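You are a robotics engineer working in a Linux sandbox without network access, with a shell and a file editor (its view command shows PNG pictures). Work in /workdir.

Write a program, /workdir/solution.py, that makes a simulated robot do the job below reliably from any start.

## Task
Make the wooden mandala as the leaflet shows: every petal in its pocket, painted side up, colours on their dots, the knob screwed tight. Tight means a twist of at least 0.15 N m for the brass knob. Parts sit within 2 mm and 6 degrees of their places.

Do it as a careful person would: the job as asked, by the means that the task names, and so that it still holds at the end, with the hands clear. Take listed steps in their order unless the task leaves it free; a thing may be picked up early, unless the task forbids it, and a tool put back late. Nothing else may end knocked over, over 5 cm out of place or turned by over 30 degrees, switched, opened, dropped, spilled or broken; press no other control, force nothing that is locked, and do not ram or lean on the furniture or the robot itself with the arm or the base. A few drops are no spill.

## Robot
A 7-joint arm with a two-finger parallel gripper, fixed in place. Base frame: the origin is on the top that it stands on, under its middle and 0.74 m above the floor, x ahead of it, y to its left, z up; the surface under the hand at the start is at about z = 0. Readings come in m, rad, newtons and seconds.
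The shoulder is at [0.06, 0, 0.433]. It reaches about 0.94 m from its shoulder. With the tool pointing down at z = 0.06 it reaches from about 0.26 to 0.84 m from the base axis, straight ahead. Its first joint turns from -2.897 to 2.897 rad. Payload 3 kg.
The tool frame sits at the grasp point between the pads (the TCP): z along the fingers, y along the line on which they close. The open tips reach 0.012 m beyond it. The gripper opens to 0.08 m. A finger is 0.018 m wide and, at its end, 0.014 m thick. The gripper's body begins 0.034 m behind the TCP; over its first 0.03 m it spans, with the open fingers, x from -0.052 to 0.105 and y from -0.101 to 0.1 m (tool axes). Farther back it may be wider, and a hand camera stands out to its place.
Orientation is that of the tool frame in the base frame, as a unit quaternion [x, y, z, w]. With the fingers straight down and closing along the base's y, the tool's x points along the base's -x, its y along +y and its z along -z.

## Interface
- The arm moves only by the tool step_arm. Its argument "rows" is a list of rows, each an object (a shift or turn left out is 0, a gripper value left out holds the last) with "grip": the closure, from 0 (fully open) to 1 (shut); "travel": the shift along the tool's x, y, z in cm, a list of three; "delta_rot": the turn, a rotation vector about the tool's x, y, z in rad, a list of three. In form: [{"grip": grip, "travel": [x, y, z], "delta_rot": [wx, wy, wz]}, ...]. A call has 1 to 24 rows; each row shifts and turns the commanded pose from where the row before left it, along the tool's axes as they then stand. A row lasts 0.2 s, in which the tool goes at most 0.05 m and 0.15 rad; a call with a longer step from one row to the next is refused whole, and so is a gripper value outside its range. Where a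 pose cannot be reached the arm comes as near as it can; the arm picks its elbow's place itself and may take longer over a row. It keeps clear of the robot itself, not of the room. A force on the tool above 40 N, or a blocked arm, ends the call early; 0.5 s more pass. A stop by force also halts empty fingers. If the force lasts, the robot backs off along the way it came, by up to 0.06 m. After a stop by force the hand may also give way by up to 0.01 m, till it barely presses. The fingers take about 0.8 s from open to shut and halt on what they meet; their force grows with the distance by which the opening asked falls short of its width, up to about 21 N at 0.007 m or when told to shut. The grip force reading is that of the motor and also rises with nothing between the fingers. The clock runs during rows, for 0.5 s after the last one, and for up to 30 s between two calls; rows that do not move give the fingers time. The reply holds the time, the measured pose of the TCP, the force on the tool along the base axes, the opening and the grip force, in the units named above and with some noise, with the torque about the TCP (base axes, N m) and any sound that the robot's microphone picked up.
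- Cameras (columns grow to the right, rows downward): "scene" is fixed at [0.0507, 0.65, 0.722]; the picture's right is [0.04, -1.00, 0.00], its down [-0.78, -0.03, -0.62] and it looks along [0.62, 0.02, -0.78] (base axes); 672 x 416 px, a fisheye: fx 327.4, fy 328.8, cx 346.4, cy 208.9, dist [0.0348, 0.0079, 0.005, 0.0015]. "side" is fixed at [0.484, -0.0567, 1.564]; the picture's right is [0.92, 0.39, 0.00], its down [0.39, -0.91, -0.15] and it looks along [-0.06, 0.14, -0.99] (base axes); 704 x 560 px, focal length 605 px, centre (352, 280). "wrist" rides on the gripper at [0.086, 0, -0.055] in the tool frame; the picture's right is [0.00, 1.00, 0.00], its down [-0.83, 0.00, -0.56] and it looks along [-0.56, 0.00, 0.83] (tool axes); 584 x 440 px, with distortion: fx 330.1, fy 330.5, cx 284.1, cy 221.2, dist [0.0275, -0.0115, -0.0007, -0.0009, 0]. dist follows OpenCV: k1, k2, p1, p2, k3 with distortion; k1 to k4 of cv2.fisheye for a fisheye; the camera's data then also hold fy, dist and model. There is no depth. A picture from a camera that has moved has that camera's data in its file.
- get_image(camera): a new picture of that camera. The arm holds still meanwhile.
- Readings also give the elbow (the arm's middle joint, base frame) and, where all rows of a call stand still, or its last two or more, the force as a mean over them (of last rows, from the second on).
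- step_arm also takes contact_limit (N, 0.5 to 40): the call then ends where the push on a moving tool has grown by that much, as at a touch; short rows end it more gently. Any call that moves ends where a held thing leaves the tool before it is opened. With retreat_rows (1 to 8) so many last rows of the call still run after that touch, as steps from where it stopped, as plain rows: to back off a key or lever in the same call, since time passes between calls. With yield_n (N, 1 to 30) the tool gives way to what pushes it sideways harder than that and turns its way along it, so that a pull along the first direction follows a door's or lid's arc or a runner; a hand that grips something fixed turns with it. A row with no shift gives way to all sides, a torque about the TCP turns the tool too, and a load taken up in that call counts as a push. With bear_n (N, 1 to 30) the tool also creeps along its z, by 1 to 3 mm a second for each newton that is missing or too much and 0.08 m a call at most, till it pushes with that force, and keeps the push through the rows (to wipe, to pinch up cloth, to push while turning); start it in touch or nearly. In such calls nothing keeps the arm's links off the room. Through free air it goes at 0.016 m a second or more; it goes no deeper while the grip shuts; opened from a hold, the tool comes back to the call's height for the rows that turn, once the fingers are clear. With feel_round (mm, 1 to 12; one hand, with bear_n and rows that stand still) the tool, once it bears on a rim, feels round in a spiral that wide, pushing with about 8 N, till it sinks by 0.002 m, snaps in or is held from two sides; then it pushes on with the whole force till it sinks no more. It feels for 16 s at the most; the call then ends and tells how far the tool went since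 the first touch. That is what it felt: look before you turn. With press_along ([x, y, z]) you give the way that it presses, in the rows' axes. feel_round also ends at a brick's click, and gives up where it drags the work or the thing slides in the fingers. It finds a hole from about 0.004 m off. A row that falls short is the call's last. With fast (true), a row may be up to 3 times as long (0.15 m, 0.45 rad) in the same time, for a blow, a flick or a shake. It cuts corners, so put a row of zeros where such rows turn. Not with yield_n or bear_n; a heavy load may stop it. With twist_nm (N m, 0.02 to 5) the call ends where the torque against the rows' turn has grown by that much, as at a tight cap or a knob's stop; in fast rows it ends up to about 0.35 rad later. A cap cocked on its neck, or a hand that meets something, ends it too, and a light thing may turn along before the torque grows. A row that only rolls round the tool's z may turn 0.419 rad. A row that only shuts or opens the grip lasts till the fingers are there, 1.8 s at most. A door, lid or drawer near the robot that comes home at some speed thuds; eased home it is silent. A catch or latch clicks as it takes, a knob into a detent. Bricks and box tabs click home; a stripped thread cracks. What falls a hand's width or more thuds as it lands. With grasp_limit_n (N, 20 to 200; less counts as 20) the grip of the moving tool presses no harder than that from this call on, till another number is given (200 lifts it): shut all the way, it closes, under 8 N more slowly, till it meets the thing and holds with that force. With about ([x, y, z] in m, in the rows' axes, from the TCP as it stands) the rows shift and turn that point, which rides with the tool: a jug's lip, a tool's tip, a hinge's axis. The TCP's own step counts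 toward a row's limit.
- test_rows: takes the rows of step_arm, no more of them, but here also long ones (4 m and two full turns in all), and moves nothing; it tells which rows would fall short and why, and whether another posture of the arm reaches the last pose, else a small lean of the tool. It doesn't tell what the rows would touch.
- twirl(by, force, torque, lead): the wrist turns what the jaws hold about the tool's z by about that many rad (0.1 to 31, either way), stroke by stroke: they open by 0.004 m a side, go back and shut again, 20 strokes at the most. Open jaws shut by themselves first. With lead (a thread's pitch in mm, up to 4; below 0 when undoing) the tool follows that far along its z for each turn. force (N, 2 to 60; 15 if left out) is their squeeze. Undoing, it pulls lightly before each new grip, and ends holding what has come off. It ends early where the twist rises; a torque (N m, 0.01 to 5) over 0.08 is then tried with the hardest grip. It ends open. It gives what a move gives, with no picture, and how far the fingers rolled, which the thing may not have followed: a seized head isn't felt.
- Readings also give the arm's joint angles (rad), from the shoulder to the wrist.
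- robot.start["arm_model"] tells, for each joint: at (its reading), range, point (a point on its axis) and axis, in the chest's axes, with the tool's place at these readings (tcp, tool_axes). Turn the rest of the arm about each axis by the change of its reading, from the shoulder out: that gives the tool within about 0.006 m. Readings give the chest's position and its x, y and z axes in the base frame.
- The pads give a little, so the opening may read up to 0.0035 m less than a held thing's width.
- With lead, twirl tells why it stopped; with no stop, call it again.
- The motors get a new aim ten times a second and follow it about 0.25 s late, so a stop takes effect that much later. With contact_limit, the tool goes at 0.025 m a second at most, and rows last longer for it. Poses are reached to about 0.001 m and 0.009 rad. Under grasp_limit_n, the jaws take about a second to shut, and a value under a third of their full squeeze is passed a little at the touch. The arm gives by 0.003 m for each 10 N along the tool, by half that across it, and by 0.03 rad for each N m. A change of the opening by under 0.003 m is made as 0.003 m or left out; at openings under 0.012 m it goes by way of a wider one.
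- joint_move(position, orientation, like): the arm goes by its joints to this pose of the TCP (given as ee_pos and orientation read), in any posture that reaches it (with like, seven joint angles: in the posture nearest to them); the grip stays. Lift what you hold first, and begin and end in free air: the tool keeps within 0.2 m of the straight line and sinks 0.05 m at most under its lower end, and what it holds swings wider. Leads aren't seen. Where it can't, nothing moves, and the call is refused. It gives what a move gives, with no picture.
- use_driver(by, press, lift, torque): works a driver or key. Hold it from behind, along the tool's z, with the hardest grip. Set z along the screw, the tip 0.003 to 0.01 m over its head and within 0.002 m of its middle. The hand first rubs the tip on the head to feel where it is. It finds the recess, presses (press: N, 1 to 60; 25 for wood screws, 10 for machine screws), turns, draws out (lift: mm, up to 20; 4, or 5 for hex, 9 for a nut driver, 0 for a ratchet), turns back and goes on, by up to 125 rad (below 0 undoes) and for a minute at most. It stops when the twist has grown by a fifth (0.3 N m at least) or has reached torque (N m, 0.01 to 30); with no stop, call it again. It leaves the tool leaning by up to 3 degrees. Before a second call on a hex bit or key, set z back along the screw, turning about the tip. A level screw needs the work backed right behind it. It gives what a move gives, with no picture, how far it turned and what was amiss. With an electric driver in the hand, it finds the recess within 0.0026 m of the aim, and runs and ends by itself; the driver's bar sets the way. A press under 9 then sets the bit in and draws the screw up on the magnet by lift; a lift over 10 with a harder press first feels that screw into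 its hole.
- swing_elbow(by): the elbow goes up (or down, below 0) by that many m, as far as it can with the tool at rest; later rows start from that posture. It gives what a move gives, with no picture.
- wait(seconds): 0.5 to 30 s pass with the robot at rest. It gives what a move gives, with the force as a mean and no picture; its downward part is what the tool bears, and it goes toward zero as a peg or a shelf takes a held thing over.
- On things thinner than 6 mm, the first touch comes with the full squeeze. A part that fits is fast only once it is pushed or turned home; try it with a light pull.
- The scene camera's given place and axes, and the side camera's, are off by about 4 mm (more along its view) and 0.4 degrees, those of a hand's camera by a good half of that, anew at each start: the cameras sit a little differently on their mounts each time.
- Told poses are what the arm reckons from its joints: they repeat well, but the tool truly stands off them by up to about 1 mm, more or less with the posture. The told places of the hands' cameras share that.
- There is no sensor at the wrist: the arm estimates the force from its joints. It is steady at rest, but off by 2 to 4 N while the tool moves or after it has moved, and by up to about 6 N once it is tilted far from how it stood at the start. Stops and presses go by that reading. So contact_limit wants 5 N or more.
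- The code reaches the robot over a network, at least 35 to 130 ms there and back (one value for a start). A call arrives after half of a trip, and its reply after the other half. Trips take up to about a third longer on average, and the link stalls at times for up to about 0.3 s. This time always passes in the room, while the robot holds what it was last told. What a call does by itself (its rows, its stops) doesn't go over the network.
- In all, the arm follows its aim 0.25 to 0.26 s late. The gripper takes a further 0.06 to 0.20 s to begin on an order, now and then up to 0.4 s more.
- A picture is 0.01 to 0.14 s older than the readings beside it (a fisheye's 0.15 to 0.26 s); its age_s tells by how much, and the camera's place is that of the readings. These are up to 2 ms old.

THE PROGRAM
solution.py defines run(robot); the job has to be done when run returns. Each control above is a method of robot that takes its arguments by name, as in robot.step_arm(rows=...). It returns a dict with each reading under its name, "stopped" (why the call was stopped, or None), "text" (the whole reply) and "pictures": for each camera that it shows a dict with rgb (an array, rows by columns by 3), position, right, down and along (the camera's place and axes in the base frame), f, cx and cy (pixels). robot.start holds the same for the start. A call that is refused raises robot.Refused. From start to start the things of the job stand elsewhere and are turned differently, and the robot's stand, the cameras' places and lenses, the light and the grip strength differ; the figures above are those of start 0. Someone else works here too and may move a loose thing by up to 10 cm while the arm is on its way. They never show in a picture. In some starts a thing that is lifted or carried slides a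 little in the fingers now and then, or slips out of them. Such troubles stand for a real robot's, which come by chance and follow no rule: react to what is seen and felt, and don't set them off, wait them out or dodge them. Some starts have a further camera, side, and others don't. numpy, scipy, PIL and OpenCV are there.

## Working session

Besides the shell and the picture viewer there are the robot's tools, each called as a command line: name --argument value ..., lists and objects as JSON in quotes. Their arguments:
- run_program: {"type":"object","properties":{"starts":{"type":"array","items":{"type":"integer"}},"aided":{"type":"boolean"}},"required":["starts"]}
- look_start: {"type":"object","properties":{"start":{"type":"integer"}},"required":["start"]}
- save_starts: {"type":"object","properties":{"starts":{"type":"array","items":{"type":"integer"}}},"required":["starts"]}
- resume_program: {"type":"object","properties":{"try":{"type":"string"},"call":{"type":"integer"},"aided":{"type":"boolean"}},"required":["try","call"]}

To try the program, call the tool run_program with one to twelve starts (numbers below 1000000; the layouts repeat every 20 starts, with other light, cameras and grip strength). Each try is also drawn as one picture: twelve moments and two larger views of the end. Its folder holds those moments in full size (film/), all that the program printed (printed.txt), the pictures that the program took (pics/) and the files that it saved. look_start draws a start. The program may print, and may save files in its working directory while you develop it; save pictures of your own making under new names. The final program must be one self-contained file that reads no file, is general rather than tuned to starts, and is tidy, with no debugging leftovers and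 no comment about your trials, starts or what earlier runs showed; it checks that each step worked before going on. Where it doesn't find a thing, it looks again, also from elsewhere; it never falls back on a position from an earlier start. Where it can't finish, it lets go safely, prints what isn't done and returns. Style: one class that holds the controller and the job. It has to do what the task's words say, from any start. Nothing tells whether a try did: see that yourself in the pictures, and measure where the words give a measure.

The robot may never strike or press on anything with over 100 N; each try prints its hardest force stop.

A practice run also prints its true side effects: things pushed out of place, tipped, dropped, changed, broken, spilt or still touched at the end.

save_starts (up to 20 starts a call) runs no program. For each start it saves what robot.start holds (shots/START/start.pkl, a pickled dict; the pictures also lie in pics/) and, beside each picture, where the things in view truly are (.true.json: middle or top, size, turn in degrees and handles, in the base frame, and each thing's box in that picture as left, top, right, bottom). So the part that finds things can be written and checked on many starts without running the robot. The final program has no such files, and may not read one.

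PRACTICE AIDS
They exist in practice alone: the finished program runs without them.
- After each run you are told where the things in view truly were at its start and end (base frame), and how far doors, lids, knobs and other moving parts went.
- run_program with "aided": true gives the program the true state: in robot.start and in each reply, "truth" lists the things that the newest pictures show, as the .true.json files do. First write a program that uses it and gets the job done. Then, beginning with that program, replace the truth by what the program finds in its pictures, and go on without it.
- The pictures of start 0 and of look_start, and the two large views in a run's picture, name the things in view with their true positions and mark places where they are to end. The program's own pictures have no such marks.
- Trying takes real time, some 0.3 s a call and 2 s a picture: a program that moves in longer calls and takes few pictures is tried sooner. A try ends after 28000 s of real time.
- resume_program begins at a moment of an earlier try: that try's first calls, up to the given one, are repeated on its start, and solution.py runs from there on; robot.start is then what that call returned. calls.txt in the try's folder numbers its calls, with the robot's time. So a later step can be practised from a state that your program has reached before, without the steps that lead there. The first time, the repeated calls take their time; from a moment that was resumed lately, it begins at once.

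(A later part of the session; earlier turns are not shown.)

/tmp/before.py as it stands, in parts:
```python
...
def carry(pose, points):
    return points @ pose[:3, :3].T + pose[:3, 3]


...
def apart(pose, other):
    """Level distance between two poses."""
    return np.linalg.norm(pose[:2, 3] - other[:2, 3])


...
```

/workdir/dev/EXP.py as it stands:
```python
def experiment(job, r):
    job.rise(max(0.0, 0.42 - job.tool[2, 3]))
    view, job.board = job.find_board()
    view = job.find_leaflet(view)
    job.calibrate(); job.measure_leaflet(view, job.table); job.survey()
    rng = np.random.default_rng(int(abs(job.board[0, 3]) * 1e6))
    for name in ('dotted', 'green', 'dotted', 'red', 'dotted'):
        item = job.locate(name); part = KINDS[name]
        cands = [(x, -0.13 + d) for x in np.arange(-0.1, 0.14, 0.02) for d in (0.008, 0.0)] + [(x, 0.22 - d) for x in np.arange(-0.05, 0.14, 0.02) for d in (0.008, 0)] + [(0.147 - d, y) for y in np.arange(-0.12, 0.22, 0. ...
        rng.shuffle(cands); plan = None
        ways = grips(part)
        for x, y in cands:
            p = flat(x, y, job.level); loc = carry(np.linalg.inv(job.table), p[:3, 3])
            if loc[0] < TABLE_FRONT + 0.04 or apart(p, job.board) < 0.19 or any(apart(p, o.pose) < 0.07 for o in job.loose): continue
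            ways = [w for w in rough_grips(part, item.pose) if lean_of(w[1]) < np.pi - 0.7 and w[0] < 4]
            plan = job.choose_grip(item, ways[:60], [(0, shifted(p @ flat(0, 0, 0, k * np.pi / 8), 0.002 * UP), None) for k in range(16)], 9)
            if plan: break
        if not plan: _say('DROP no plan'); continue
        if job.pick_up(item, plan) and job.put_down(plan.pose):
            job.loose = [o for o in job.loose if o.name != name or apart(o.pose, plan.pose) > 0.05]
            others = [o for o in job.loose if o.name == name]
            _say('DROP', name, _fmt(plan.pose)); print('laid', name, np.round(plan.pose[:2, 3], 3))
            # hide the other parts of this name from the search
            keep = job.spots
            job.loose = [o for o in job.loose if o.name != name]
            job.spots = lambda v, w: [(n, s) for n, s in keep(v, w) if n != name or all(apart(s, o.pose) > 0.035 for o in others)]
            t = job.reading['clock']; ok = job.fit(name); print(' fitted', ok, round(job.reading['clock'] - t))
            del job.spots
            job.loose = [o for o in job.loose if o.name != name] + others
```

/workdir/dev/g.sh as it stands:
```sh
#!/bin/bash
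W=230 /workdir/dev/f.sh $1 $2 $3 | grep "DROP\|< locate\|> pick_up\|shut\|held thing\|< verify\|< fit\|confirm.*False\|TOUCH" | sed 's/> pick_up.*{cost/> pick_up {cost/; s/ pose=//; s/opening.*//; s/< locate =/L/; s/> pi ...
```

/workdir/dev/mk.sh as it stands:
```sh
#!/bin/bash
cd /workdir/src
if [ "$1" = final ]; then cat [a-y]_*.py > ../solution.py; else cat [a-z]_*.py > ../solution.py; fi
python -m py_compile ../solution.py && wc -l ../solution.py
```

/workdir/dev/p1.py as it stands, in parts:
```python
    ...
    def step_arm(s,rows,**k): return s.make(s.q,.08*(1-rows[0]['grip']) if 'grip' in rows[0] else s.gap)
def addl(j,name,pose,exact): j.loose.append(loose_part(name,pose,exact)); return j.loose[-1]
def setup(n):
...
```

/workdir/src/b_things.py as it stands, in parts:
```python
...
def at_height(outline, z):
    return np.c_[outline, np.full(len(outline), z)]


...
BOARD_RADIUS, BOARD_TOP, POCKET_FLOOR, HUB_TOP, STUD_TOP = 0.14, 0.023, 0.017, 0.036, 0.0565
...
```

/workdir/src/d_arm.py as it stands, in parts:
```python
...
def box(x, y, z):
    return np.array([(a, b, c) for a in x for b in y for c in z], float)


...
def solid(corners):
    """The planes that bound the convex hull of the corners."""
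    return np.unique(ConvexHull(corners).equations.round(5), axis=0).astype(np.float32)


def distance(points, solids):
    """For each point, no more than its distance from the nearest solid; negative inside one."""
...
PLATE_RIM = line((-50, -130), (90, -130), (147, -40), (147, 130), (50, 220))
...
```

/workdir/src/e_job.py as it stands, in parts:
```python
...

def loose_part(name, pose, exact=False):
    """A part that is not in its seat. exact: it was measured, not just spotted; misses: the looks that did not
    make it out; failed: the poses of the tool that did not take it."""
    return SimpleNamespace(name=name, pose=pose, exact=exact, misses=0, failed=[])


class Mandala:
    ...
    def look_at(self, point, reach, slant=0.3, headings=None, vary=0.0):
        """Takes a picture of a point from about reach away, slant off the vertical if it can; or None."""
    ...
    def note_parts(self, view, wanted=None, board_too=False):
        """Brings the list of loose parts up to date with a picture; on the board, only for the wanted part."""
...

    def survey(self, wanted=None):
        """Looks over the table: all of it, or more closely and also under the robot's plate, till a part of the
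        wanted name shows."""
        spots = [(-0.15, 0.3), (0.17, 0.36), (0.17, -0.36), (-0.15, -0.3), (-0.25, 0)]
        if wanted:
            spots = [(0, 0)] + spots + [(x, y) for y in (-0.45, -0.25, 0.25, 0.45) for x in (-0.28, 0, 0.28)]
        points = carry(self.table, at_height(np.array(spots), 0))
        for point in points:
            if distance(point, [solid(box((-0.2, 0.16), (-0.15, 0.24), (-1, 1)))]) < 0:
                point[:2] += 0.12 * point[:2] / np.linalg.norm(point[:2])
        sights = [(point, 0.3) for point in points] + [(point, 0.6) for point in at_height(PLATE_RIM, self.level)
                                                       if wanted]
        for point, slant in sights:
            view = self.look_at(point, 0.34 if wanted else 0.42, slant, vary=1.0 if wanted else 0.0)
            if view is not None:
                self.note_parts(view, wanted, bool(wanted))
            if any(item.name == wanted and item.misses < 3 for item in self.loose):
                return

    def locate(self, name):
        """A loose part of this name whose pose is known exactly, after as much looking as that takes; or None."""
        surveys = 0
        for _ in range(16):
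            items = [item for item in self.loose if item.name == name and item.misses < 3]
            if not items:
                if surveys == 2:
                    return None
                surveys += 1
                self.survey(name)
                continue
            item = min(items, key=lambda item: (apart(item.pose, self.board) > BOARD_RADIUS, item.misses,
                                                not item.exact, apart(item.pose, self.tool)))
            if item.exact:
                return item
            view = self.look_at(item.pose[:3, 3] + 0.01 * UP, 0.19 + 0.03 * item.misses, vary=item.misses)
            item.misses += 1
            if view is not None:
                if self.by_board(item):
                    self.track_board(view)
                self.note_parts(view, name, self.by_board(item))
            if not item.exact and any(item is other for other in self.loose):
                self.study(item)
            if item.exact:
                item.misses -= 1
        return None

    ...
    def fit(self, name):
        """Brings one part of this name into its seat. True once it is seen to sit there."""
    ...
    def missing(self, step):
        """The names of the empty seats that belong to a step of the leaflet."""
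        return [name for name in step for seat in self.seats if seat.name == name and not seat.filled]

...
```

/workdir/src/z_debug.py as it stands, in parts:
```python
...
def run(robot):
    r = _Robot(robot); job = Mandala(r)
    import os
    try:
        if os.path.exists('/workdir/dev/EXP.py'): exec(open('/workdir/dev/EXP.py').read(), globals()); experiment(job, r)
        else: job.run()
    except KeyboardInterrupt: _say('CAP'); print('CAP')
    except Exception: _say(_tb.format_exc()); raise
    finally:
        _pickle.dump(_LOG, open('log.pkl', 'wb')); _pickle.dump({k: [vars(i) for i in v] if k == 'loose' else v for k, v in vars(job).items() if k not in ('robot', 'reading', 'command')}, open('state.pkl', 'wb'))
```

run_program --starts '[603,615,617,606]' --aided true

```text
start 603: the program ran to its end; ended at 351 s after 209 calls; force stops 0; side effects: none; picture: runs/044_start603/film.png
truly, at the start (base frame, m): red petal middle [0.38, 0.312, 0.008], turned -109.0 degrees; orange petal middle [0.147, -0.276, 0.008], turned -42.0 degrees; yellow petal middle [0.629, 0.041, 0.008], turned -113.0 degrees; green petal middle [0.205, -0.441, 0.008], turned -177.0 degrees; blue petal middle [0.647, 0.347, 0.008], turned -121.0 degrees; purple petal middle [0.246, -0.165, 0.008], turned -64.0 degrees; pink petal middle [0.559, 0.133, 0.008], turned 150.0 degrees; dotted petal middle [0.734, 0.043, 0.01], turned 46.0 degrees; dotted petal middle [0.356, -0.428, 0.01], turned -98.0 degrees; dotted petal middle [0.409, 0.408, 0.01], turned 59.0 degrees; dotted petal middle [0.06, -0.211, 0.01], turned -59.0 degrees; dotted petal middle [0.271, 0.223, 0.01], turned 5.0 degrees; dotted petal middle [0.341, -0.225, 0.01], turned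 44.0 degrees; dotted petal middle [0.637, 0.189, 0.01], turned -145.0 degrees; scalloped disc middle [0.269, -0.322, 0.006], turned -102.0 degrees; brass knob middle [0.191, -0.213, 0.009], turned -3.0 degrees
truly, at the end (base frame, m): red petal middle [0.475, -0.094, 0.025], turned -45.0 degrees; orange petal middle [0.147, -0.276, 0.008], turned -42.0 degrees; yellow petal middle [0.629, 0.041, 0.008], turned -113.0 degrees; green petal middle [0.31, 0.011, 0.025], turned 160.0 degrees; blue petal middle [0.647, 0.347, 0.008], turned -121.0 degrees; purple petal middle [0.246, -0.165, 0.008], turned -64.0 degrees; pink petal middle [0.559, 0.133, 0.008], turned 150.0 degrees; dotted petal middle [0.734, 0.043, 0.01], turned 46.0 degrees; dotted petal middle [0.356, -0.428, 0.01], turned -98.0 degrees; dotted petal middle [0.409, 0.408, 0.01], turned 59.0 degrees; dotted petal middle [0.14, 0.179, 0.01], turned 90.0 degrees; dotted petal middle [0.41, 0.027, 0.027], turned 84.0 degrees; dotted petal middle [0.341, -0.225, 0.01], turned 44.0 degrees; dotted petal middle [0.637, 0.189, 0.01], turned -145.0 degrees; scalloped disc middle [0.269, -0.322, 0.006], turned -102.0 degrees; brass knob middle [0.191, -0.213, 0.009], turned -3.0 degrees
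laid green [ 0.   -0.13]
 fitted True 54
laid red [ 0.12 -0.13]
 fitted True 97
laid dotted [0.139 0.18 ]
 fitted True 37

start 615: the program ran to its end; ended at 541 s after 331 calls; force stops 0; side effects: none; picture: runs/044_start615/film.png
truly, at the start (base frame, m): red petal middle [0.327, 0.37, 0.008], turned 162.0 degrees; orange petal middle [0.391, -0.306, 0.008], turned 0.0 degrees; yellow petal middle [0.494, 0.342, 0.008], turned -90.0 degrees; green petal middle [0.403, -0.164, 0.008], turned 156.0 degrees; blue petal middle [0.417, 0.275, 0.008], turned 82.0 degrees; purple petal middle [0.345, -0.377, 0.008], turned -13.0 degrees; pink petal middle [0.22, 0.373, 0.008], turned -19.0 degrees; dotted petal middle [0.407, 0.514, 0.01], turned -175.0 degrees; dotted petal middle [0.313, -0.124, 0.01], turned 20.0 degrees; dotted petal middle [0.26, 0.521, 0.01], turned 98.0 degrees; dotted petal middle [0.126, -0.197, 0.01], turned -25.0 degrees; dotted petal middle [0.325, 0.456, 0.01], turned 3.0 degrees; dotted petal middle [0.6, -0.247, 0.01], turned -159.0 degrees; dotted petal middle [0.172, 0.489, 0.01], turned 127.0 degrees; scalloped disc middle [0.519, -0.225, 0.006], turned 94.0 degrees; brass knob middle [0.251, -0.163, 0.009], turned 6.0 degrees
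truly, at the end (base frame, m): red petal middle [0.403, 0.07, 0.025], turned 0.0 degrees; orange petal middle [0.391, -0.306, 0.008], turned 0.0 degrees; yellow petal middle [0.494, 0.342, 0.008], turned -90.0 degrees; green petal middle [0.212, 0.026, 0.025], turned -154.0 degrees; blue petal middle [0.417, 0.275, 0.008], turned 82.0 degrees; purple petal middle [0.345, -0.377, 0.008], turned -13.0 degrees; pink petal middle [0.22, 0.373, 0.008], turned -19.0 degrees; dotted petal middle [0.407, 0.514, 0.01], turned -175.0 degrees; dotted petal middle [-0.03, 0.221, 0.01], turned -109.0 degrees; dotted petal middle [0.26, 0.521, 0.01], turned 98.0 degrees; dotted petal middle [0.126, -0.197, 0.01], turned -25.0 degrees; dotted petal middle [0.271, 0.032, 0.027], turned -128.0 degrees; dotted petal middle [0.6, -0.247, 0.01], turned -159.0 degrees; dotted petal middle [0.172, 0.489, 0.01], turned 127.0 degrees; scalloped disc middle [0.519, -0.225, 0.006], turned 94.0 degrees; brass knob middle [0.251, -0.163, 0.009], turned 6.0 degrees
laid dotted [ 0.02  -0.122]
 fitted True 88
laid green [-0.05  0.22]
 fitted True 124
laid red [ 0.139 -0.12 ]
 fitted True 92
laid dotted [-0.03  0.22]
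 fitted False 46

start 617: the program ran to its end; ended at 267 s after 156 calls; force stops 0; side effects: none; picture: runs/044_start617/film.png
truly, at the start (base frame, m): red petal middle [0.682, 0.198, 0.008], turned 93.0 degrees; orange petal middle [0.223, -0.312, 0.008], turned -44.0 degrees; yellow petal middle [0.254, 0.209, 0.008], turned 74.0 degrees; green petal middle [0.146, -0.488, 0.008], turned -70.0 degrees; blue petal middle [0.403, 0.121, 0.008], turned 23.0 degrees; purple petal middle [0.008, -0.169, 0.008], turned -79.0 degrees; pink petal middle [0.477, 0.058, 0.008], turned 125.0 degrees; dotted petal middle [0.541, 0.139, 0.01], turned -102.0 degrees; dotted petal middle [0.122, -0.165, 0.01], turned 39.0 degrees; dotted petal middle [0.412, 0.322, 0.01], turned 86.0 degrees; dotted petal middle [-0.047, -0.392, 0.01], turned 44.0 degrees; dotted petal middle [0.568, -0.023, 0.01], turned -37.0 degrees; dotted petal middle [0.259, -0.428, 0.01], turned -117.0 degrees; dotted petal middle [0.682, -0.043, 0.01], turned 36.0 degrees; scalloped disc middle [0.176, -0.399, 0.006], turned -27.0 degrees; brass knob middle [0.254, -0.554, 0.009], turned -146.0 degrees
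truly, at the end (base frame, m): red petal middle [0.682, 0.198, 0.008], turned 94.0 degrees; orange petal middle [0.223, -0.312, 0.008], turned -44.0 degrees; yellow petal middle [0.254, 0.209, 0.008], turned 74.0 degrees; green petal middle [0.239, -0.06, 0.025], turned 161.0 degrees; blue petal middle [0.403, 0.121, 0.008], turned 23.0 degrees; purple petal middle [0.008, -0.169, 0.008], turned -79.0 degrees; pink petal middle [0.477, 0.058, 0.008], turned 125.0 degrees; dotted petal middle [0.541, 0.139, 0.01], turned -102.0 degrees; dotted petal middle [0.122, -0.165, 0.01], turned 39.0 degrees; dotted petal middle [0.132, 0.167, 0.01], turned -89.0 degrees; dotted petal middle [-0.047, -0.392, 0.01], turned 44.0 degrees; dotted petal middle [0.568, -0.023, 0.01], turned -37.0 degrees; dotted petal middle [0.259, -0.428, 0.01], turned -117.0 degrees; dotted petal middle [0.682, -0.043, 0.01], turned 36.0 degrees; scalloped disc middle [0.176, -0.399, 0.006], turned -27.0 degrees; brass knob middle [0.254, -0.554, 0.009], turned -146.0 degrees
laid dotted [0.139 0.16 ]
 fitted False 43
laid green [0.139 0.12 ]
 fitted True 74

start 606: the program ran to its end; ended at 615 s after 383 calls; force stops 0; side effects: none; picture: runs/044_start606/film.png
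truly, at the start (base frame, m): red petal middle [0.406, 0.04, 0.008], turned -36.0 degrees; orange petal middle [0.214, -0.61, 0.008], turned -11.0 degrees; yellow petal middle [0.399, -0.167, 0.008], turned -8.0 degrees; green petal middle [0.12, -0.435, 0.008], turned -42.0 degrees; blue petal middle [0.578, -0.195, 0.008], turned -83.0 degrees; purple petal middle [-0.018, -0.317, 0.008], turned -67.0 degrees; pink petal middle [0.496, 0.082, 0.008], turned -101.0 degrees; dotted petal middle [0.358, 0.133, 0.01], turned 88.0 degrees; dotted petal middle [0.044, -0.382, 0.01], turned 153.0 degrees; dotted petal middle [0.534, -0.111, 0.01], turned -21.0 degrees; dotted petal middle [-0.117, -0.241, 0.01], turned -32.0 degrees; dotted petal middle [0.214, 0.023, 0.01], turned 14.0 degrees; dotted petal middle [0.029, -0.687, 0.01], turned -113.0 degrees; dotted petal middle [0.377, -0.064, 0.01], turned 73.0 degrees; scalloped disc middle [0.018, -0.584, 0.006], turned 43.0 degrees; brass knob middle [0.041, -0.51, 0.009], turned 117.0 degrees
truly, at the end (base frame, m): red petal middle [0.263, -0.306, 0.025], turned -45.0 degrees; orange petal middle [0.214, -0.61, 0.008], turned -11.0 degrees; yellow petal middle [0.399, -0.167, 0.008], turned -8.0 degrees; green petal middle [0.097, -0.201, 0.025], turned 161.0 degrees; blue petal middle [0.578, -0.195, 0.008], turned -83.0 degrees; purple petal middle [-0.018, -0.317, 0.008], turned -67.0 degrees; pink petal middle [0.496, 0.082, 0.008], turned -101.0 degrees; dotted petal middle [0.198, -0.186, 0.027], turned 84.0 degrees; dotted petal middle [0.158, -0.2, 0.027], turned 135.0 degrees; dotted petal middle [0.534, -0.111, 0.01], turned -21.0 degrees; dotted petal middle [0.209, -0.28, 0.027], turned -71.0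 degrees; dotted petal middle [0.214, 0.023, 0.01], turned 14.0 degrees; dotted petal middle [0.029, -0.687, 0.01], turned -113.0 degrees; dotted petal middle [0.148, 0.161, 0.01], turned 1.0 degrees; scalloped disc middle [0.018, -0.584, 0.006], turned 43.0 degrees; brass knob middle [0.041, -0.51, 0.009], turned 117.0 degrees
laid dotted [0.139 0.2  ]
 fitted True 75
laid green [0.147 0.16 ]
A part has left the fingers (green); I will look for it.
 fitted True 87
laid dotted [0.139 0.12 ]
 fitted True 74
laid red [-0.08 -0.13]
 fitted True 88
laid dotted [0.147 0.16 ]
 fitted True 81
```

```bash
cd /workdir; for r in 044_start617 044_start615; do n=$(grep -n "DROP dotted" runs/$r/trace.txt | tail -1 | cut -d: -f1); echo == $r $n; sed -n "$n,$((n+260))p" runs/$r/trace.txt | sed 's/  */ /g; s/cpu.*//' | grep -v "^ fit \|travel.*True\|note_stray\|^ pic\|track_board" | sed 's/\(red\|green\|blue\|pink\|purple\|orange\|yellow\|disc\|knob\)\*\?([-0-9,]*) \?//g; s/- note_parts view//' | cut -c1-110 | awk '/< fit/{print; exit} {print}' | head -70; done
```

```text
== 044_start617 67
DROP dotted <139.0 160.0 2.2 y-90.0 l0.0>
> fit dotted @72.7
 > locate dotted @72.7
 > survey dotted @72.7
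 - look_at [ 0.309 -0.104 -0. ] 0.34 0.3 = view 
  dotted True = None 
 posture off [-0.12 0. 0.12 0. 0.01 -0. -0.01] [ 1.41 -0.03 -0.86 2.62 0.36 0.72 0.77]
 - look_at [ 0.415 0.214 -0. ] 0.34 0.3 = view 
  dotted True = None 
 - look_at [ 0.684 0.03 -0. ] 0.34 0.3 = view 
  dotted True = None 
 - look_at [ 0.174 -0.479 -0. ] 0.34 0.3 = view 
  dotted True = None 
 - look_at [-0.009 -0.21 -0. ] 0.34 0.3 = view 
  dotted True = None dotted(229,-195) 
 < survey = None 
 - look_at [ 0.229 -0.195 0.01 ] 0.19 = view 
  dotted True = None 
 > survey dotted @96.6
 - look_at [ 0.309 -0.104 -0. ] 0.34 0.3 = view 
  dotted True = None 
 - look_at [ 0.415 0.214 -0. ] 0.34 0.3 = view 
  dotted True = None 
 - look_at [ 0.684 0.03 -0. ] 0.34 0.3 = view 
  dotted True = None 
 - look_at [ 0.174 -0.479 -0. ] 0.34 0.3 = view 
  dotted True = None dotted(259,-221) 
 < survey = None 
 - look_at [ 0.259 -0.221 0.01 ] 0.19 = view 
  dotted True = None 
 < locate = None 
< fit = False 
== 044_start615 607
DROP dotted <-30.0 220.0 1.8 y-112.5 l0.0>
> fit dotted @495.5
 > locate dotted @495.5
 > survey dotted @495.5
 - look_at [ 0.308 0.07 -0. ] 0.34 0.3 = view 
  dotted True = None dotted(135,43) 
 < survey = None 
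 - look_at [0.135 0.043 0.01 ] 0.19 = view 
  dotted True = None dotted(135,43) 
 > study {name=dotted pose=<135.3 43.1 -0.2 y0.0 l0.0> exact=False misses=1} @502.4
 - look_at [0.135 0.043 0.012] 0.2 0.5 [6.142 5.642 6.642 5.142 7.142] = view 
 - look_at [0.135 0.043 0.012] 0.2 0.5 [8.342 7.842 8.842 7.342 9.342] = None 
 - look_at [0.135 0.043 0.012] 0.2 0.5 [10.542 10.042 11.042 9.542 11.542] = None 
 - look_at [0.135 0.043 0.012] 0.2 0.5 [12.742 12.242 13.242 11.742 13.742] = view 
 < study = None {name=dotted pose=<135.3 43.1 -0.2 y0.0 l0.0> exact=False misses=1} 
 - look_at [0.135 0.043 0.01 ] 0.22 = view 
  dotted True = None dotted(145,41) 
 > study {name=dotted pose=<145.3 40.6 -0.2 y0.0 l0.0> exact=False misses=2} @507.1
 - look_at [0.145 0.041 0.012] 0.2 0.5 [4.757 4.257 5.257 3.757 5.757] = None 
 - look_at [0.145 0.041 0.012] 0.2 0.5 [6.957 6.457 7.457 5.957 7.957] = view 
 - look_at [0.145 0.041 0.012] 0.2 0.5 [ 9.157 8.657 9.657 8.157 10.157] = None 
 - look_at [0.145 0.041 0.012] 0.2 0.5 [11.357 10.857 11.857 10.357 12.357] = view 
 < study = None {name=dotted pose=<145.3 40.6 -0.2 y0.0 l0.0> exact=False misses=2} 
 - look_at [0.145 0.041 0.01 ] 0.25 = view 
  dotted True = None 
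 > survey dotted @516.3
 - look_at [ 0.308 0.07 -0. ] 0.34 0.3 = view 
  dotted True = None 
 - look_at [ 0.158 0.371 -0. ] 0.34 0.3 = view 
  dotted True = None 
 - look_at [ 0.478 0.43 -0. ] 0.34 0.3 = view 
  dotted True = None 
 - look_at [ 0.477 -0.29 -0. ] 0.34 0.3 = view 
  dotted True = None 
 - look_at [ 0.157 -0.229 -0. ] 0.34 0.3 = view 
  dotted True = None dotted(165,8) 
 < survey = None 
 - look_at [0.165 0.008 0.01 ] 0.19 = view 
  dotted True = None 
 < locate = None 
< fit = False 
```

```bash
cd /workdir; python - <<'E'
p='/workdir/src/e_job.py'; s=open(p).read()
old=s[s.index('    def survey(self, wanted=None):'):s.index('            item = min(items, key=lambda item: (apart(item.pose, self.board) > BOARD_RADIUS')]
new='''    def table_points(self, spots):
        """Spots of the table as points to look at, moved out from under the robot."""
        points = carry(self.table, at_height(np.array(spots), 0))
        under = distance(points, [solid(box((-0.2, 0.16), (-0.15, 0.24), (-1, 1)))]) < 0
        points[under, :2] *= 1 + 0.12 / np.linalg.norm(points[under, :2], axis=1, keepdims=True)
        return points

    def survey(self):
        """Looks over the whole table, and notes the parts that lie about."""
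        for point in self.table_points(OVERVIEW):
            view = self.look_at(point, 0.42)
            if view is not None:
                self.note_parts(view)

    def locate(self, name):
        """A loose part of this name whose pose is known exactly, after as much looking as that takes; or None.

        While none is known, the search goes on over the board, over the table and under the robot's plate."""
        sights = [(point, 0.3) for point in self.table_points([(0, 0)] + OVERVIEW + CLOSE_VIEWS)]
        sights += [(point, 0.6) for point in at_height(PLATE_RIM, self.level)]
        for _ in range(len(sights) + 20):
            items = [item for item in self.loose if item.name == name and item.misses < 3]
            if not items:
                if not sights:
                    return None
                point, slant = sights.pop(0)
                view = self.look_at(point, 0.34, slant, vary=1.0)
                if view is not None:
                    self.note_parts(view, name, True)
                continue
'''
s=s.replace(old,new)
old="def loose_part(name, pose, exact=False):"
s=s.replace("\n\n"+old,"""
# Where to look on the table, in its own frame: for an overview, and for a part that is missing.
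OVERVIEW = [(-0.15, 0.3), (0.17, 0.36), (0.17, -0.36), (-0.15, -0.3), (-0.25, 0)]
CLOSE_VIEWS = [(x, y) for y in (-0.45, -0.25, 0.25, 0.45) for x in (-0.28, 0, 0.28)]


"""+old)
open(p,'w').write(s)
E
sed -n 1,28p src/e_job.py; grep -n "survey\|loose_part(" src/e_job.py; dev/mk.sh; awk 'length>120' src/[a-e]*.py
```

```text
# ---------------------------------------------------------------- the job

LIFT = 0.052                    # how far above its place the tool waits, and carries a part
KNOB_PITCH = 1.25               # mm a turn
KNOB_TORQUE = 0.17              # N m: what the knob has to bear before it gets its last short stroke
KNOB_CLEAR = 0.04               # the opening at which the fingers pass round the knob
KNOB_LEAST = 0.024              # fingers that shut further than this do not have the knob
TUMBLED = 0.3                   # a part that leans more than this has to be set right first
SPARE_ROUNDS = 7                # how often in all a step of the leaflet may be taken up again
TOUCH = 6                       # N: the push that counts as a touch
RESTING = (0.003, 0.003, 0.001, 0.01, 0.01, 0.1)    # how well a part's pose is known where it lies flat
ASKEW = (0.005, 0.005, 0.006, 0.3, 0.3, 0.2)        # and where it may not

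# Where to look on the table, in its own frame: for an overview, and for a part that is missing.
OVERVIEW = [(-0.15, 0.3), (0.17, 0.36), (0.17, -0.36), (-0.15, -0.3), (-0.25, 0)]
CLOSE_VIEWS = [(x, y) for y in (-0.45, -0.25, 0.25, 0.45) for x in (-0.28, 0, 0.28)]


def loose_part(name, pose, exact=False):
    """A part that is not in its seat. exact: it was measured, not just spotted; misses: the looks that did not
    make it out; failed: the poses of the tool that did not take it."""
    return SimpleNamespace(name=name, pose=pose, exact=exact, misses=0, failed=[])


class Mandala:
    """Finds the board and the parts, and puts them together in the leaflet's order."""

20:def loose_part(name, pose, exact=False):
412:        self.loose.append(loose_part(name, flat(*pose[:2, 3], self.level)))
509:    def survey(self):
767:            onward = [(self.next_step(loose_part(item.name, pose), 2.5), pose) for pose in poses]
954:        self.survey()
1966 ../solution.py
```

```bash
cd /workdir; python - <<'E'
p='/workdir/src/e_job.py'; s=open(p).read()
s=s.replace("def loose_part(name, pose, exact=False):","def loose_part(name, pose):").replace("pose=pose, exact=exact, misses=0","pose=pose, exact=False, misses=0")
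open(p,'w').write(s)
p='/workdir/dev/p1.py'; s=open(p).read()
s=s.replace("j.loose.append(loose_part(name,pose,exact)); return","j.loose.append(loose_part(name,pose)); j.loose[-1].exact=exact; return"); open(p,'w').write(s)
p='/workdir/dev/EXP.py'; s=open(p).read()
s=s.replace("('dotted', 'green', 'dotted', 'red', 'dotted')","('dotted', 'dotted', 'dotted', 'disc')")
s=s.replace("            t = job.reading['clock']; ok = job.fit(name)","            t = job.reading['clock']; ok = job.fit(name) if name != 'disc' else job.locate(name) is not None")
open(p,'w').write(s)
E
dev/mk.sh
```

```text
1966 ../solution.py
```

run_program --starts '[615,617,606,609]' --aided true

```text
start 615: the program ran to its end; ended at 510 s after 328 calls; force stops 0; side effects: none; picture: runs/045_start615/film.png
truly, at the start (base frame, m): red petal middle [0.327, 0.37, 0.008], turned 162.0 degrees; orange petal middle [0.391, -0.306, 0.008], turned 0.0 degrees; yellow petal middle [0.494, 0.342, 0.008], turned -90.0 degrees; green petal middle [0.403, -0.164, 0.008], turned 156.0 degrees; blue petal middle [0.417, 0.275, 0.008], turned 82.0 degrees; purple petal middle [0.345, -0.377, 0.008], turned -13.0 degrees; pink petal middle [0.22, 0.373, 0.008], turned -19.0 degrees; dotted petal middle [0.407, 0.514, 0.01], turned -175.0 degrees; dotted petal middle [0.313, -0.124, 0.01], turned 20.0 degrees; dotted petal middle [0.26, 0.521, 0.01], turned 98.0 degrees; dotted petal middle [0.126, -0.197, 0.01], turned -25.0 degrees; dotted petal middle [0.325, 0.456, 0.01], turned 3.0 degrees; dotted petal middle [0.6, -0.247, 0.01], turned -159.0 degrees; dotted petal middle [0.172, 0.489, 0.01], turned 127.0 degrees; scalloped disc middle [0.519, -0.225, 0.006],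 turned 94.0 degrees; brass knob middle [0.251, -0.163, 0.009], turned 6.0 degrees
truly, at the end (base frame, m): red petal middle [0.327, 0.37, 0.008], turned 162.0 degrees; orange petal middle [0.391, -0.306, 0.008], turned 0.0 degrees; yellow petal middle [0.494, 0.342, 0.008], turned -90.0 degrees; green petal middle [0.403, -0.164, 0.008], turned 156.0 degrees; blue petal middle [0.417, 0.275, 0.008], turned 82.0 degrees; purple petal middle [0.345, -0.377, 0.008], turned -13.0 degrees; pink petal middle [0.158, 0.329, 0.008], turned -22.0 degrees; dotted petal middle [0.407, 0.514, 0.01], turned -175.0 degrees; dotted petal middle [0.271, 0.108, 0.027], turned 129.0 degrees; dotted petal middle [0.26, 0.521, 0.01], turned 98.0 degrees; dotted petal middle [0.271, 0.032, 0.027], turned -129.0 degrees; dotted petal middle [0.254, 0.07, 0.027], turned -180.0 degrees; dotted petal middle [0.6, -0.247, 0.01], turned -159.0 degrees; dotted petal middle [0.172, 0.489, 0.01], turned 127.0 degrees; scalloped disc middle [-0.051, 0.212, 0.006], turned -126.0 degrees; brass knob middle [0.251, -0.163, 0.009], turned 6.0 degrees
laid dotted [0.13  0.212]
 fitted True 158
laid dotted [0.139 0.2  ]
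 fitted True 73
laid dotted [ 0.147 -0.1  ]
 fitted True 72
laid disc [-0.05   0.212]
 fitted True 19

start 617: the program ran to its end; ended at 1756 s after 1137 calls; force stops 0; side effects: none; picture: runs/045_start617/film.png
truly, at the start (base frame, m): red petal middle [0.682, 0.198, 0.008], turned 93.0 degrees; orange petal middle [0.223, -0.312, 0.008], turned -44.0 degrees; yellow petal middle [0.254, 0.209, 0.008], turned 74.0 degrees; green petal middle [0.146, -0.488, 0.008], turned -70.0 degrees; blue petal middle [0.403, 0.121, 0.008], turned 23.0 degrees; purple petal middle [0.008, -0.169, 0.008], turned -79.0 degrees; pink petal middle [0.477, 0.058, 0.008], turned 125.0 degrees; dotted petal middle [0.541, 0.139, 0.01], turned -102.0 degrees; dotted petal middle [0.122, -0.165, 0.01], turned 39.0 degrees; dotted petal middle [0.412, 0.322, 0.01], turned 86.0 degrees; dotted petal middle [-0.047, -0.392, 0.01], turned 44.0 degrees; dotted petal middle [0.568, -0.023, 0.01], turned -37.0 degrees; dotted petal middle [0.259, -0.428, 0.01], turned -117.0 degrees; dotted petal middle [0.682, -0.043, 0.01], turned 36.0 degrees; scalloped disc middle [0.176, -0.399, 0.006], turned -27.0 degrees; brass knob middle [0.254, -0.554, 0.009], turned -146.0 degrees
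truly, at the end (base frame, m): red petal middle [0.682, 0.198, 0.008], turned 93.0 degrees; orange petal middle [0.223, -0.312, 0.008], turned -44.0 degrees; yellow petal middle [0.254, 0.209, 0.008], turned 74.0 degrees; green petal middle [0.146, -0.488, 0.008], turned -70.0 degrees; blue petal middle [0.403, 0.121, 0.008], turned 23.0 degrees; purple petal middle [0.008, -0.169, 0.008], turned -79.0 degrees; pink petal middle [0.477, 0.058, 0.008], turned 125.0 degrees; dotted petal middle [0.541, 0.139, 0.01], turned -102.0 degrees; dotted petal middle [0.284, -0.099, 0.027], turned -174.0 degrees; dotted petal middle [-0.164, -0.062, 0.01], turned -158.0 degrees; dotted petal middle [-0.047, -0.392, 0.01], turned 44.0 degrees; dotted petal middle [0.299, -0.058, 0.027], turned 135.0 degrees; dotted petal middle [0.259, -0.428, 0.01], turned -117.0 degrees; dotted petal middle [0.682, -0.043, 0.01], turned 36.0 degrees; scalloped disc middle [0.176, -0.398, 0.006], turned -36.0 degrees; brass knob middle [0.254, -0.554, 0.009], turned -146.0 degrees
laid dotted [-0.1  -0.13]
 fitted False 1422
laid dotted [0.139 0.14 ]
 fitted True 67
laid dotted [0.147 0.2  ]
 fitted True 98
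A part has left the fingers (disc); I will look for it.

start 606: the program ran to its end; ended at 610 s after 333 calls; force stops 0; side effects: none; picture: runs/045_start606/film.png
truly, at the start (base frame, m): red petal middle [0.406, 0.04, 0.008], turned -36.0 degrees; orange petal middle [0.214, -0.61, 0.008], turned -11.0 degrees; yellow petal middle [0.399, -0.167, 0.008], turned -8.0 degrees; green petal middle [0.12, -0.435, 0.008], turned -42.0 degrees; blue petal middle [0.578, -0.195, 0.008], turned -83.0 degrees; purple petal middle [-0.018, -0.317, 0.008], turned -67.0 degrees; pink petal middle [0.496, 0.082, 0.008], turned -101.0 degrees; dotted petal middle [0.358, 0.133, 0.01], turned 88.0 degrees; dotted petal middle [0.044, -0.382, 0.01], turned 153.0 degrees; dotted petal middle [0.534, -0.111, 0.01], turned -21.0 degrees; dotted petal middle [-0.117, -0.241, 0.01], turned -32.0 degrees; dotted petal middle [0.214, 0.023, 0.01], turned 14.0 degrees; dotted petal middle [0.029, -0.687, 0.01], turned -113.0 degrees; dotted petal middle [0.377, -0.064, 0.01], turned 73.0 degrees; scalloped disc middle [0.018, -0.584, 0.006], turned 43.0 degrees; brass knob middle [0.041, -0.51, 0.009], turned 117.0 degrees
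truly, at the end (base frame, m): red petal middle [0.406, 0.04, 0.008], turned -36.0 degrees; orange petal middle [0.214, -0.61, 0.008], turned -11.0 degrees; yellow petal middle [0.399, -0.167, 0.008], turned -8.0 degrees; green petal middle [0.12, -0.435, 0.008], turned -42.0 degrees; blue petal middle [0.578, -0.195, 0.008], turned -83.0 degrees; purple petal middle [-0.018, -0.317, 0.008], turned -67.0 degrees; pink petal middle [0.496, 0.082, 0.008], turned -101.0 degrees; dotted petal middle [0.358, 0.133, 0.01], turned 88.0 degrees; dotted petal middle [0.208, -0.281, 0.027], turned -71.0 degrees; dotted petal middle [0.534, -0.111, 0.01], turned -21.0 degrees; dotted petal middle [-0.117, -0.241, 0.01], turned -32.0 degrees; dotted petal middle [-0.102, -0.128, 0.01], turned -82.0 degrees; dotted petal middle [0.029, -0.687, 0.01], turned -113.0 degrees; dotted petal middle [0.158, -0.201, 0.027], turned 136.0 degrees; scalloped disc middle [-0.02, -0.133, 0.006], turned 14.0 degrees; brass knob middle [0.041, -0.51, 0.009], turned 117.0 degrees
laid dotted [0.147 0.16 ]
 fitted True 43
laid dotted [-0.06  -0.122]
 fitted True 140
laid dotted [-0.1  -0.13]
 fitted False 230
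laid disc [-0.02 -0.13]
 fitted True 10

start 609: the program ran to its end; ended at 209 s after 125 calls; force stops 0; side effects: none; picture: runs/045_start609/film.png
truly, at the start (base frame, m): red petal middle [0.294, 0.53, 0.008], turned 99.0 degrees; orange petal middle [0.306, -0.198, 0.008], turned -21.0 degrees; yellow petal middle [0.521, 0.494, 0.008], turned -52.0 degrees; green petal middle [0.425, -0.013, 0.008], turned -4.0 degrees; blue petal middle [0.219, 0.401, 0.008], turned -125.0 degrees; purple petal middle [0.219, -0.091, 0.008], turned -24.0 degrees; pink petal middle [0.09, 0.43, 0.008], turned -75.0 degrees; dotted petal middle [0.351, 0.624, 0.01], turned 149.0 degrees; dotted petal middle [0.442, -0.213, 0.01], turned -61.0 degrees; dotted petal middle [0.42, 0.353, 0.01], turned 158.0 degrees; dotted petal middle [0.345, -0.022, 0.01], turned -75.0 degrees; dotted petal middle [0.112, 0.527, 0.01], turned -41.0 degrees; dotted petal middle [0.26, -0.008, 0.01], turned 7.0 degrees; dotted petal middle [0.393, 0.483, 0.01], turned 76.0 degrees; scalloped disc middle [0.343, -0.285, 0.006], turned -154.0 degrees; brass knob middle [0.539, -0.123, 0.009], turned 107.0 degrees
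truly, at the end (base frame, m): red petal middle [0.294, 0.53, 0.008], turned 99.0 degrees; orange petal middle [0.306, -0.198, 0.008], turned -21.0 degrees; yellow petal middle [0.521, 0.494, 0.008], turned -52.0 degrees; green petal middle [0.425, -0.013, 0.008], turned -4.0 degrees; blue petal middle [0.219, 0.401, 0.008], turned -125.0 degrees; purple petal middle [0.219, -0.091, 0.008], turned -24.0 degrees; pink petal middle [0.09, 0.43, 0.008], turned -75.0 degrees; dotted petal middle [0.351, 0.624, 0.01], turned 149.0 degrees; dotted petal middle [0.442, -0.213, 0.01], turned -61.0 degrees; dotted petal middle [-0.032, 0.22, 0.01], turned 82.0 degrees; dotted petal middle [0.271, 0.132, 0.027], turned -128.0 degrees; dotted petal middle [0.112, 0.527, 0.01], turned -41.0 degrees; dotted petal middle [0.26, -0.008, 0.01], turned 7.0 degrees; dotted petal middle [0.439, 0.717, 0.011], turned 159.0 degrees; scalloped disc middle [0.14, -0.121, 0.006], turned -42.0 degrees; brass knob middle [0.539, -0.123, 0.009], turned 107.0 degrees
laid dotted [-0.03  0.22]
 fitted True 33
laid disc [ 0.139 -0.12 ]
 fitted True 15
```

```bash
cd /workdir; grep -n "DROP\|> pick_up\|shut\|< pick_up\|< locate" runs/045_start609/trace.txt | sed 's/  */ /g; s/cpu.*//; s/exact=True misses=. //; s/opening.*//' | cut -c1-190 | tail -22; echo; n=$(grep -n "DROP dotted" runs/045_start617/trace.txt | head -1 | cut -d: -f1); sed -n "$n,\$p" runs/045_start617/trace.txt | grep "DROP\|> pick_up\|shut\|< pick_up\|< locate\|TOUCH\|changed by\|confirm" | sed 's/  */ /g; s/cpu.*//; s/exact=True misses=. //; s/opening.*//; s/{name=dotted//' | cut -c1-150 | head -40
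```

```text
56:< locate = {name=dotted pose=<421.0 351.9 -0.6 y157.5 l0.0> exact=True misses=0} 
57:> pick_up {name=dotted pose=<421.0 351.9 -0.6 y157.5 l0.0> exact=True misses=0} {cost=4.723 grip=<-3.3 0.8 17.5 y-157.5 l138.7> width=0.02712 
63: shut 0.0235 22.7
64:< pick_up = True <-12.8 -2.0 12.3 y-151.6 l139.0> 
68:DROP dotted <-30.0 220.0 1.4 y67.5 l0.0>
84: < locate = {name=dotted pose=<345.7 -22.6 -0.6 y-75.0 l0.0> exact=True misses=0} 
86: > pick_up {name=dotted pose=<345.7 -22.6 -0.6 y-75.0 l0.0> exact=True misses=0} {cost=2.456 grip=<1.5 0.0 19.6 y-0.0 l180.0> width=0.023 
92: shut 0.0225 23.2
93: < pick_up = True <-1.5 0.0 19.1 y0.0 l179.8> 
110:< locate = {name=dotted pose=<394.0 482.2 -0.6 y76.3 l0.0> exact=True misses=0} 
111:> pick_up {name=dotted pose=<394.0 482.2 -0.6 y76.3 l0.0> exact=True misses=0} {cost=4.071 grip=<-3.1 -0.5 17.2 y167.7 l131.3> width=0.02426 
117: shut 0.024 23.0
118:< pick_up = True <-15.1 1.2 8.5 y161.8 l131.4> 
128:< locate = {name=dotted pose=<351.1 622.8 -0.6 y148.5 l0.0> exact=True misses=0} 
129:> pick_up {name=dotted pose=<351.1 622.8 -0.6 y148.5 l0.0> exact=True misses=0} {cost=4.234 grip=<-6.1 0.2 17.2 y-17.5 l131.3> width=0.02515 
135:< pick_up = False <-15.1 1.2 8.5 y161.8 l131.4> 
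145:< locate = {name=disc pose=<342.4 -285.9 -0.6 y0.5 l0.0> exact=True misses=0} 
146:> pick_up {name=disc pose=<342.4 -285.9 -0.6 y0.5 l0.0> exact=True misses=0} {cost=2.968 grip=<0.0 -0.0 17.5 y-0.5 l138.7> width=0.0585 
152: shut 0.057 22.8
153:< pick_up = True <-11.3 0.0 13.2 y-0.8 l138.9> 
157:DROP disc <139.0 -120.0 1.4 y112.5 l0.0>
212:< locate = {name=disc pose=<139.0 -121.5 -0.6 y9.4 l0.0> exact=True misses=0} 

DROP dotted <-100.0 -130.0 2.3 y180.0 l0.0>
 < locate =  pose=<150.5 -157.6 30.5 y36.8 l5.0> exact=True misses=0} 
 > pick_up  pose=<150.5 -157.6 30.5 y36.8 l5.0> exact=True misses=0} {cost=6.362 grip=<0.9 0.0 20.2 y86.8 l145.5> width=0.05467 
 - confirm  pose=<150.5 -157.6 30.5 y36.8 l5.0> exact=False misses=0} view = False 
 < pick_up = False 
 < locate =  pose=<-99.1 -130.6 0.3 y179.7 l0.0> exact=True misses=0} 
 > pick_up  pose=<-99.1 -130.6 0.3 y179.7 l0.0> exact=True misses=0} {cost=4.153 grip=<-0.1 -0.1 17.5 y-92.7 l138.7> width=0.0534 
 - confirm  pose=<-99.1 -130.6 0.3 y179.7 l0.0> exact=False misses=0} view = False 
 < pick_up = False 
 < locate =  pose=<150.9 -157.6 30.7 y36.5 l5.6> exact=True misses=0} 
 > pick_up  pose=<150.9 -157.6 30.7 y36.5 l5.6> exact=True misses=0} {cost=6.405 grip=<1.0 -0.0 19.9 y85.7 l145.4> width=0.05484 
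 - confirm  pose=<150.9 -157.6 30.7 y36.5 l5.6> exact=False misses=0} view = False 
 < pick_up = False 
 < locate =  pose=<148.2 -160.1 32.8 y35.8 l9.0> exact=True misses=0} 
 > pick_up  pose=<148.2 -160.1 32.8 y35.8 l9.0> exact=True misses=0} {cost=11.34 grip=<1.2 -2.5 18.3 y111.5 l131.5> width=0.05126 
 - confirm  pose=<148.2 -160.1 32.8 y35.8 l9.0> exact=False misses=0} view = False 
 < pick_up = False 
 < locate =  pose=<151.0 -157.5 30.9 y36.6 l5.0> exact=True misses=0} 
 > pick_up  pose=<151.0 -157.5 30.9 y36.6 l5.0> exact=True misses=0} {cost=6.348 grip=<0.9 0.0 20.1 y87.0 l145.3> width=0.0547 
 - confirm  pose=<151.0 -157.5 30.9 y36.6 l5.0> exact=False misses=0} view = False 
 < pick_up = False 
 < locate =  pose=<144.2 -164.3 18.2 y35.9 l3.6> exact=True misses=0} 
 > pick_up  pose=<144.2 -164.3 18.2 y35.9 l3.6> exact=True misses=0} {cost=5.908 grip=<0.6 -0.3 20.8 y84.9 l137.7> width=0.05442 
 - confirm  pose=<144.2 -164.3 18.2 y35.9 l3.6> exact=False misses=0} view = False 
 < pick_up = False 
 < locate =  pose=<143.3 -164.3 18.0 y36.1 l3.5> exact=True misses=0} 
 > pick_up  pose=<143.3 -164.3 18.0 y36.1 l3.5> exact=True misses=0} {cost=5.883 grip=<0.6 -0.3 20.8 y84.9 l137.8> width=0.0544 
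 - confirm  pose=<143.3 -164.3 18.0 y36.1 l3.5> exact=False misses=0} view = False 
 < pick_up = False 
 < locate =  pose=<148.0 -160.4 32.2 y35.8 l9.0> exact=True misses=0} 
 > pick_up  pose=<148.0 -160.4 32.2 y35.8 l9.0> exact=True misses=0} {cost=11.33 grip=<1.2 -2.5 18.3 y111.6 l131.5> width=0.05124 
 - confirm  pose=<148.0 -160.4 32.2 y35.8 l9.0> exact=False misses=0} view = False 
 < pick_up = False 
 < locate =  pose=<148.4 -159.8 33.0 y35.9 l8.5> exact=True misses=0} 
 > pick_up  pose=<148.4 -159.8 33.0 y35.9 l8.5> exact=True misses=0} {cost=11.35 grip=<1.2 -2.3 18.5 y111.3 l132.3> width=0.05138 
 - confirm  pose=<148.4 -159.8 33.0 y35.9 l8.5> exact=False misses=0} view = False 
 < pick_up = False 
 < locate =  pose=<150.8 -157.4 31.0 y36.4 l5.6> exact=True misses=0} 
 > pick_up  pose=<150.8 -157.4 31.0 y36.4 l5.6> exact=True misses=0} {cost=6.41 grip=<1.0 0.0 19.9 y86.7 l145.2> width=0.05486 
 - confirm  pose=<150.8 -157.4 31.0 y36.4 l5.6> exact=False misses=0} view = False 
```

```bash
cd /workdir; n=$(grep -n "DROP dotted" runs/045_start606/trace.txt | tail -1 | cut -d: -f1); sed -n "$n,\$p" runs/045_start606/trace.txt | grep -v "  fit \|travel.*True\|note_stray\|  pic\|track_board\|posture off" | sed 's/  */ /g; s/cpu.*//; s/\(red\|green\|blue\|pink\|purple\|orange\|yellow\|disc\|knob\)\*\?([-0-9,]*) \?//g; s/- note_parts view dotted True = None/N/; s/- look_at//; s/= view//' | cut -c1-90 | awk '/< fit/{print; exit} {print}' | tr '\n' '|' | cut -c1-5000
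```

```text
DROP dotted <-100.0 -130.0 2.0 y-67.5 l0.0>|> fit dotted @334.5| > locate dotted @334.5|  [ 0.216 -0.217 -0. ] 0.34 0.3  | N |  [ 0.321 0.102 -0. ] 0.34 0.3  | N dotted(230,-185) |  [ 0.23 -0.185 0.01 ] 0.19  | N dotted(122,-247) |  [ 0.122 -0.247 0.01 ] 0.19  | N |  [ 0.59 -0.081 -0. ] 0.34 0.3  | N |  [ 0.083 -0.592 -0. ] 0.34 0.3  | N dotted(172,-378) |  [ 0.172 -0.378 0.01 ] 0.19  | N |  [-0.102 -0.324 -0. ] 0.34 0.3  | N dotted(-103,-129) dotted(101,-120) dotted(189,-134) |  [ 0.189 -0.134 0.01 ] 0.19  | N dotted(-103,-129) dotted(101,-120) |  [ 0.101 -0.12 0.01 ] 0.19  | N dotted(-103,-129) dotted(166,-107) |  [ 0.166 -0.107 0.01 ] 0.19  | N dotted(-103,-129) dotted(64,-207) |  [ 0.064 -0.207 0.01 ] 0.19  | N dotted(-103,-129) dotted(88,-129) |  [ 0.088 -0.129 0.01 ] 0.19  | N dotted(-103,-129) dotted(168,-105) |  [ 0.168 -0.105 0.01 ] 0.19  | N dotted(-103,-129) dotted(64,-207) |  [ 0.064 -0.207 0.01 ] 0.19  | N dotted(-103,-129) dotted(88,-129) |  [ 0.088 -0.129 0.01 ] 0.19  | N dotted(-103,-129) dotted(168,-105) |  [ 0.168 -0.105 0.01 ] 0.19  | N dotted(-103,-129) dotted(64,-207) |  [ 0.064 -0.207 0.01 ] 0.19  | N dotted(-103,-129) dotted(87,-131) |  [ 0.087 -0.131 0.01 ] 0.19  | N dotted(-103,-129) dotted(168,-105) |  [ 0.168 -0.105 0.01 ] 0.19  | N dotted(-103,-129) dotted(64,-207) |  [ 0.064 -0.207 0.01 ] 0.19  | N dotted(-103,-129) dotted(87,-131) |  [ 0.087 -0.131 0.01 ] 0.19  | N dotted(-103,-129) dotted(168,-105) |  [ 0.168 -0.105 0.01 ] 0.19  | N dotted(-103,-129) dotted(64,-207) |  [ 0.064 -0.207 0.01 ] 0.19  | N dotted(-103,-129) dotted(88,-129) |  [ 0.088 -0.129 0.01 ] 0.19  | N dotted(-103,-129) dotted(166,-107) |  [ 0.166 -0.107 0.01 ] 0.19  | N dotted(-103,-129) dotted(64,-203) |  [ 0.064 -0.203 0.01 ] 0.19  | N dotted(-103,-129) dotted(90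,-127) |  [ 0.09 -0.127 0.01 ] 0.19  | N dotted(-103,-129) dotted(168,-105) |  [ 0.168 -0.105 0.01 ] 0.19  | N dotted(-103,-129) dotted(64,-207) |  [ 0.064 -0.207 0.01 ] 0.19  | N dotted(-103,-129) dotted(87,-131) |  [ 0.087 -0.131 0.01 ] 0.19  | N dotted(-103,-129) dotted(170,-107) |  [ 0.17 -0.107 0.01 ] 0.19  | N dotted(-103,-129) dotted(66,-208) |  [ 0.066 -0.208 0.01 ] 0.19  | N dotted(-103,-129) dotted(90,-127) |  [ 0.09 -0.127 0.01 ] 0.19  | N dotted(-103,-129) dotted(166,-107) |  [ 0.166 -0.107 0.01 ] 0.19  | N dotted(-103,-129) dotted(64,-207) |  [ 0.064 -0.207 0.01 ] 0.19  | N dotted(-103,-129) dotted(87,-131) |  [ 0.087 -0.131 0.01 ] 0.19  | N dotted(-103,-129) dotted(168,-105) |  [ 0.168 -0.105 0.01 ] 0.19  | N dotted(-103,-129) dotted(66,-208) |  [ 0.066 -0.208 0.01 ] 0.19  | N dotted(-103,-129) dotted(88,-129) |  [ 0.088 -0.129 0.01 ] 0.19  | N dotted(-103,-129) dotted(168,-105) |  [ 0.168 -0.105 0.01 ] 0.19  | N dotted(-103,-129) dotted(64,-207) |  [ 0.064 -0.207 0.01 ] 0.19  | N dotted(-103,-129) dotted(87,-131) |  [ 0.087 -0.131 0.01 ] 0.19  | N dotted(-103,-129) dotted(168,-105) | < locate = None |< fit = False |
```

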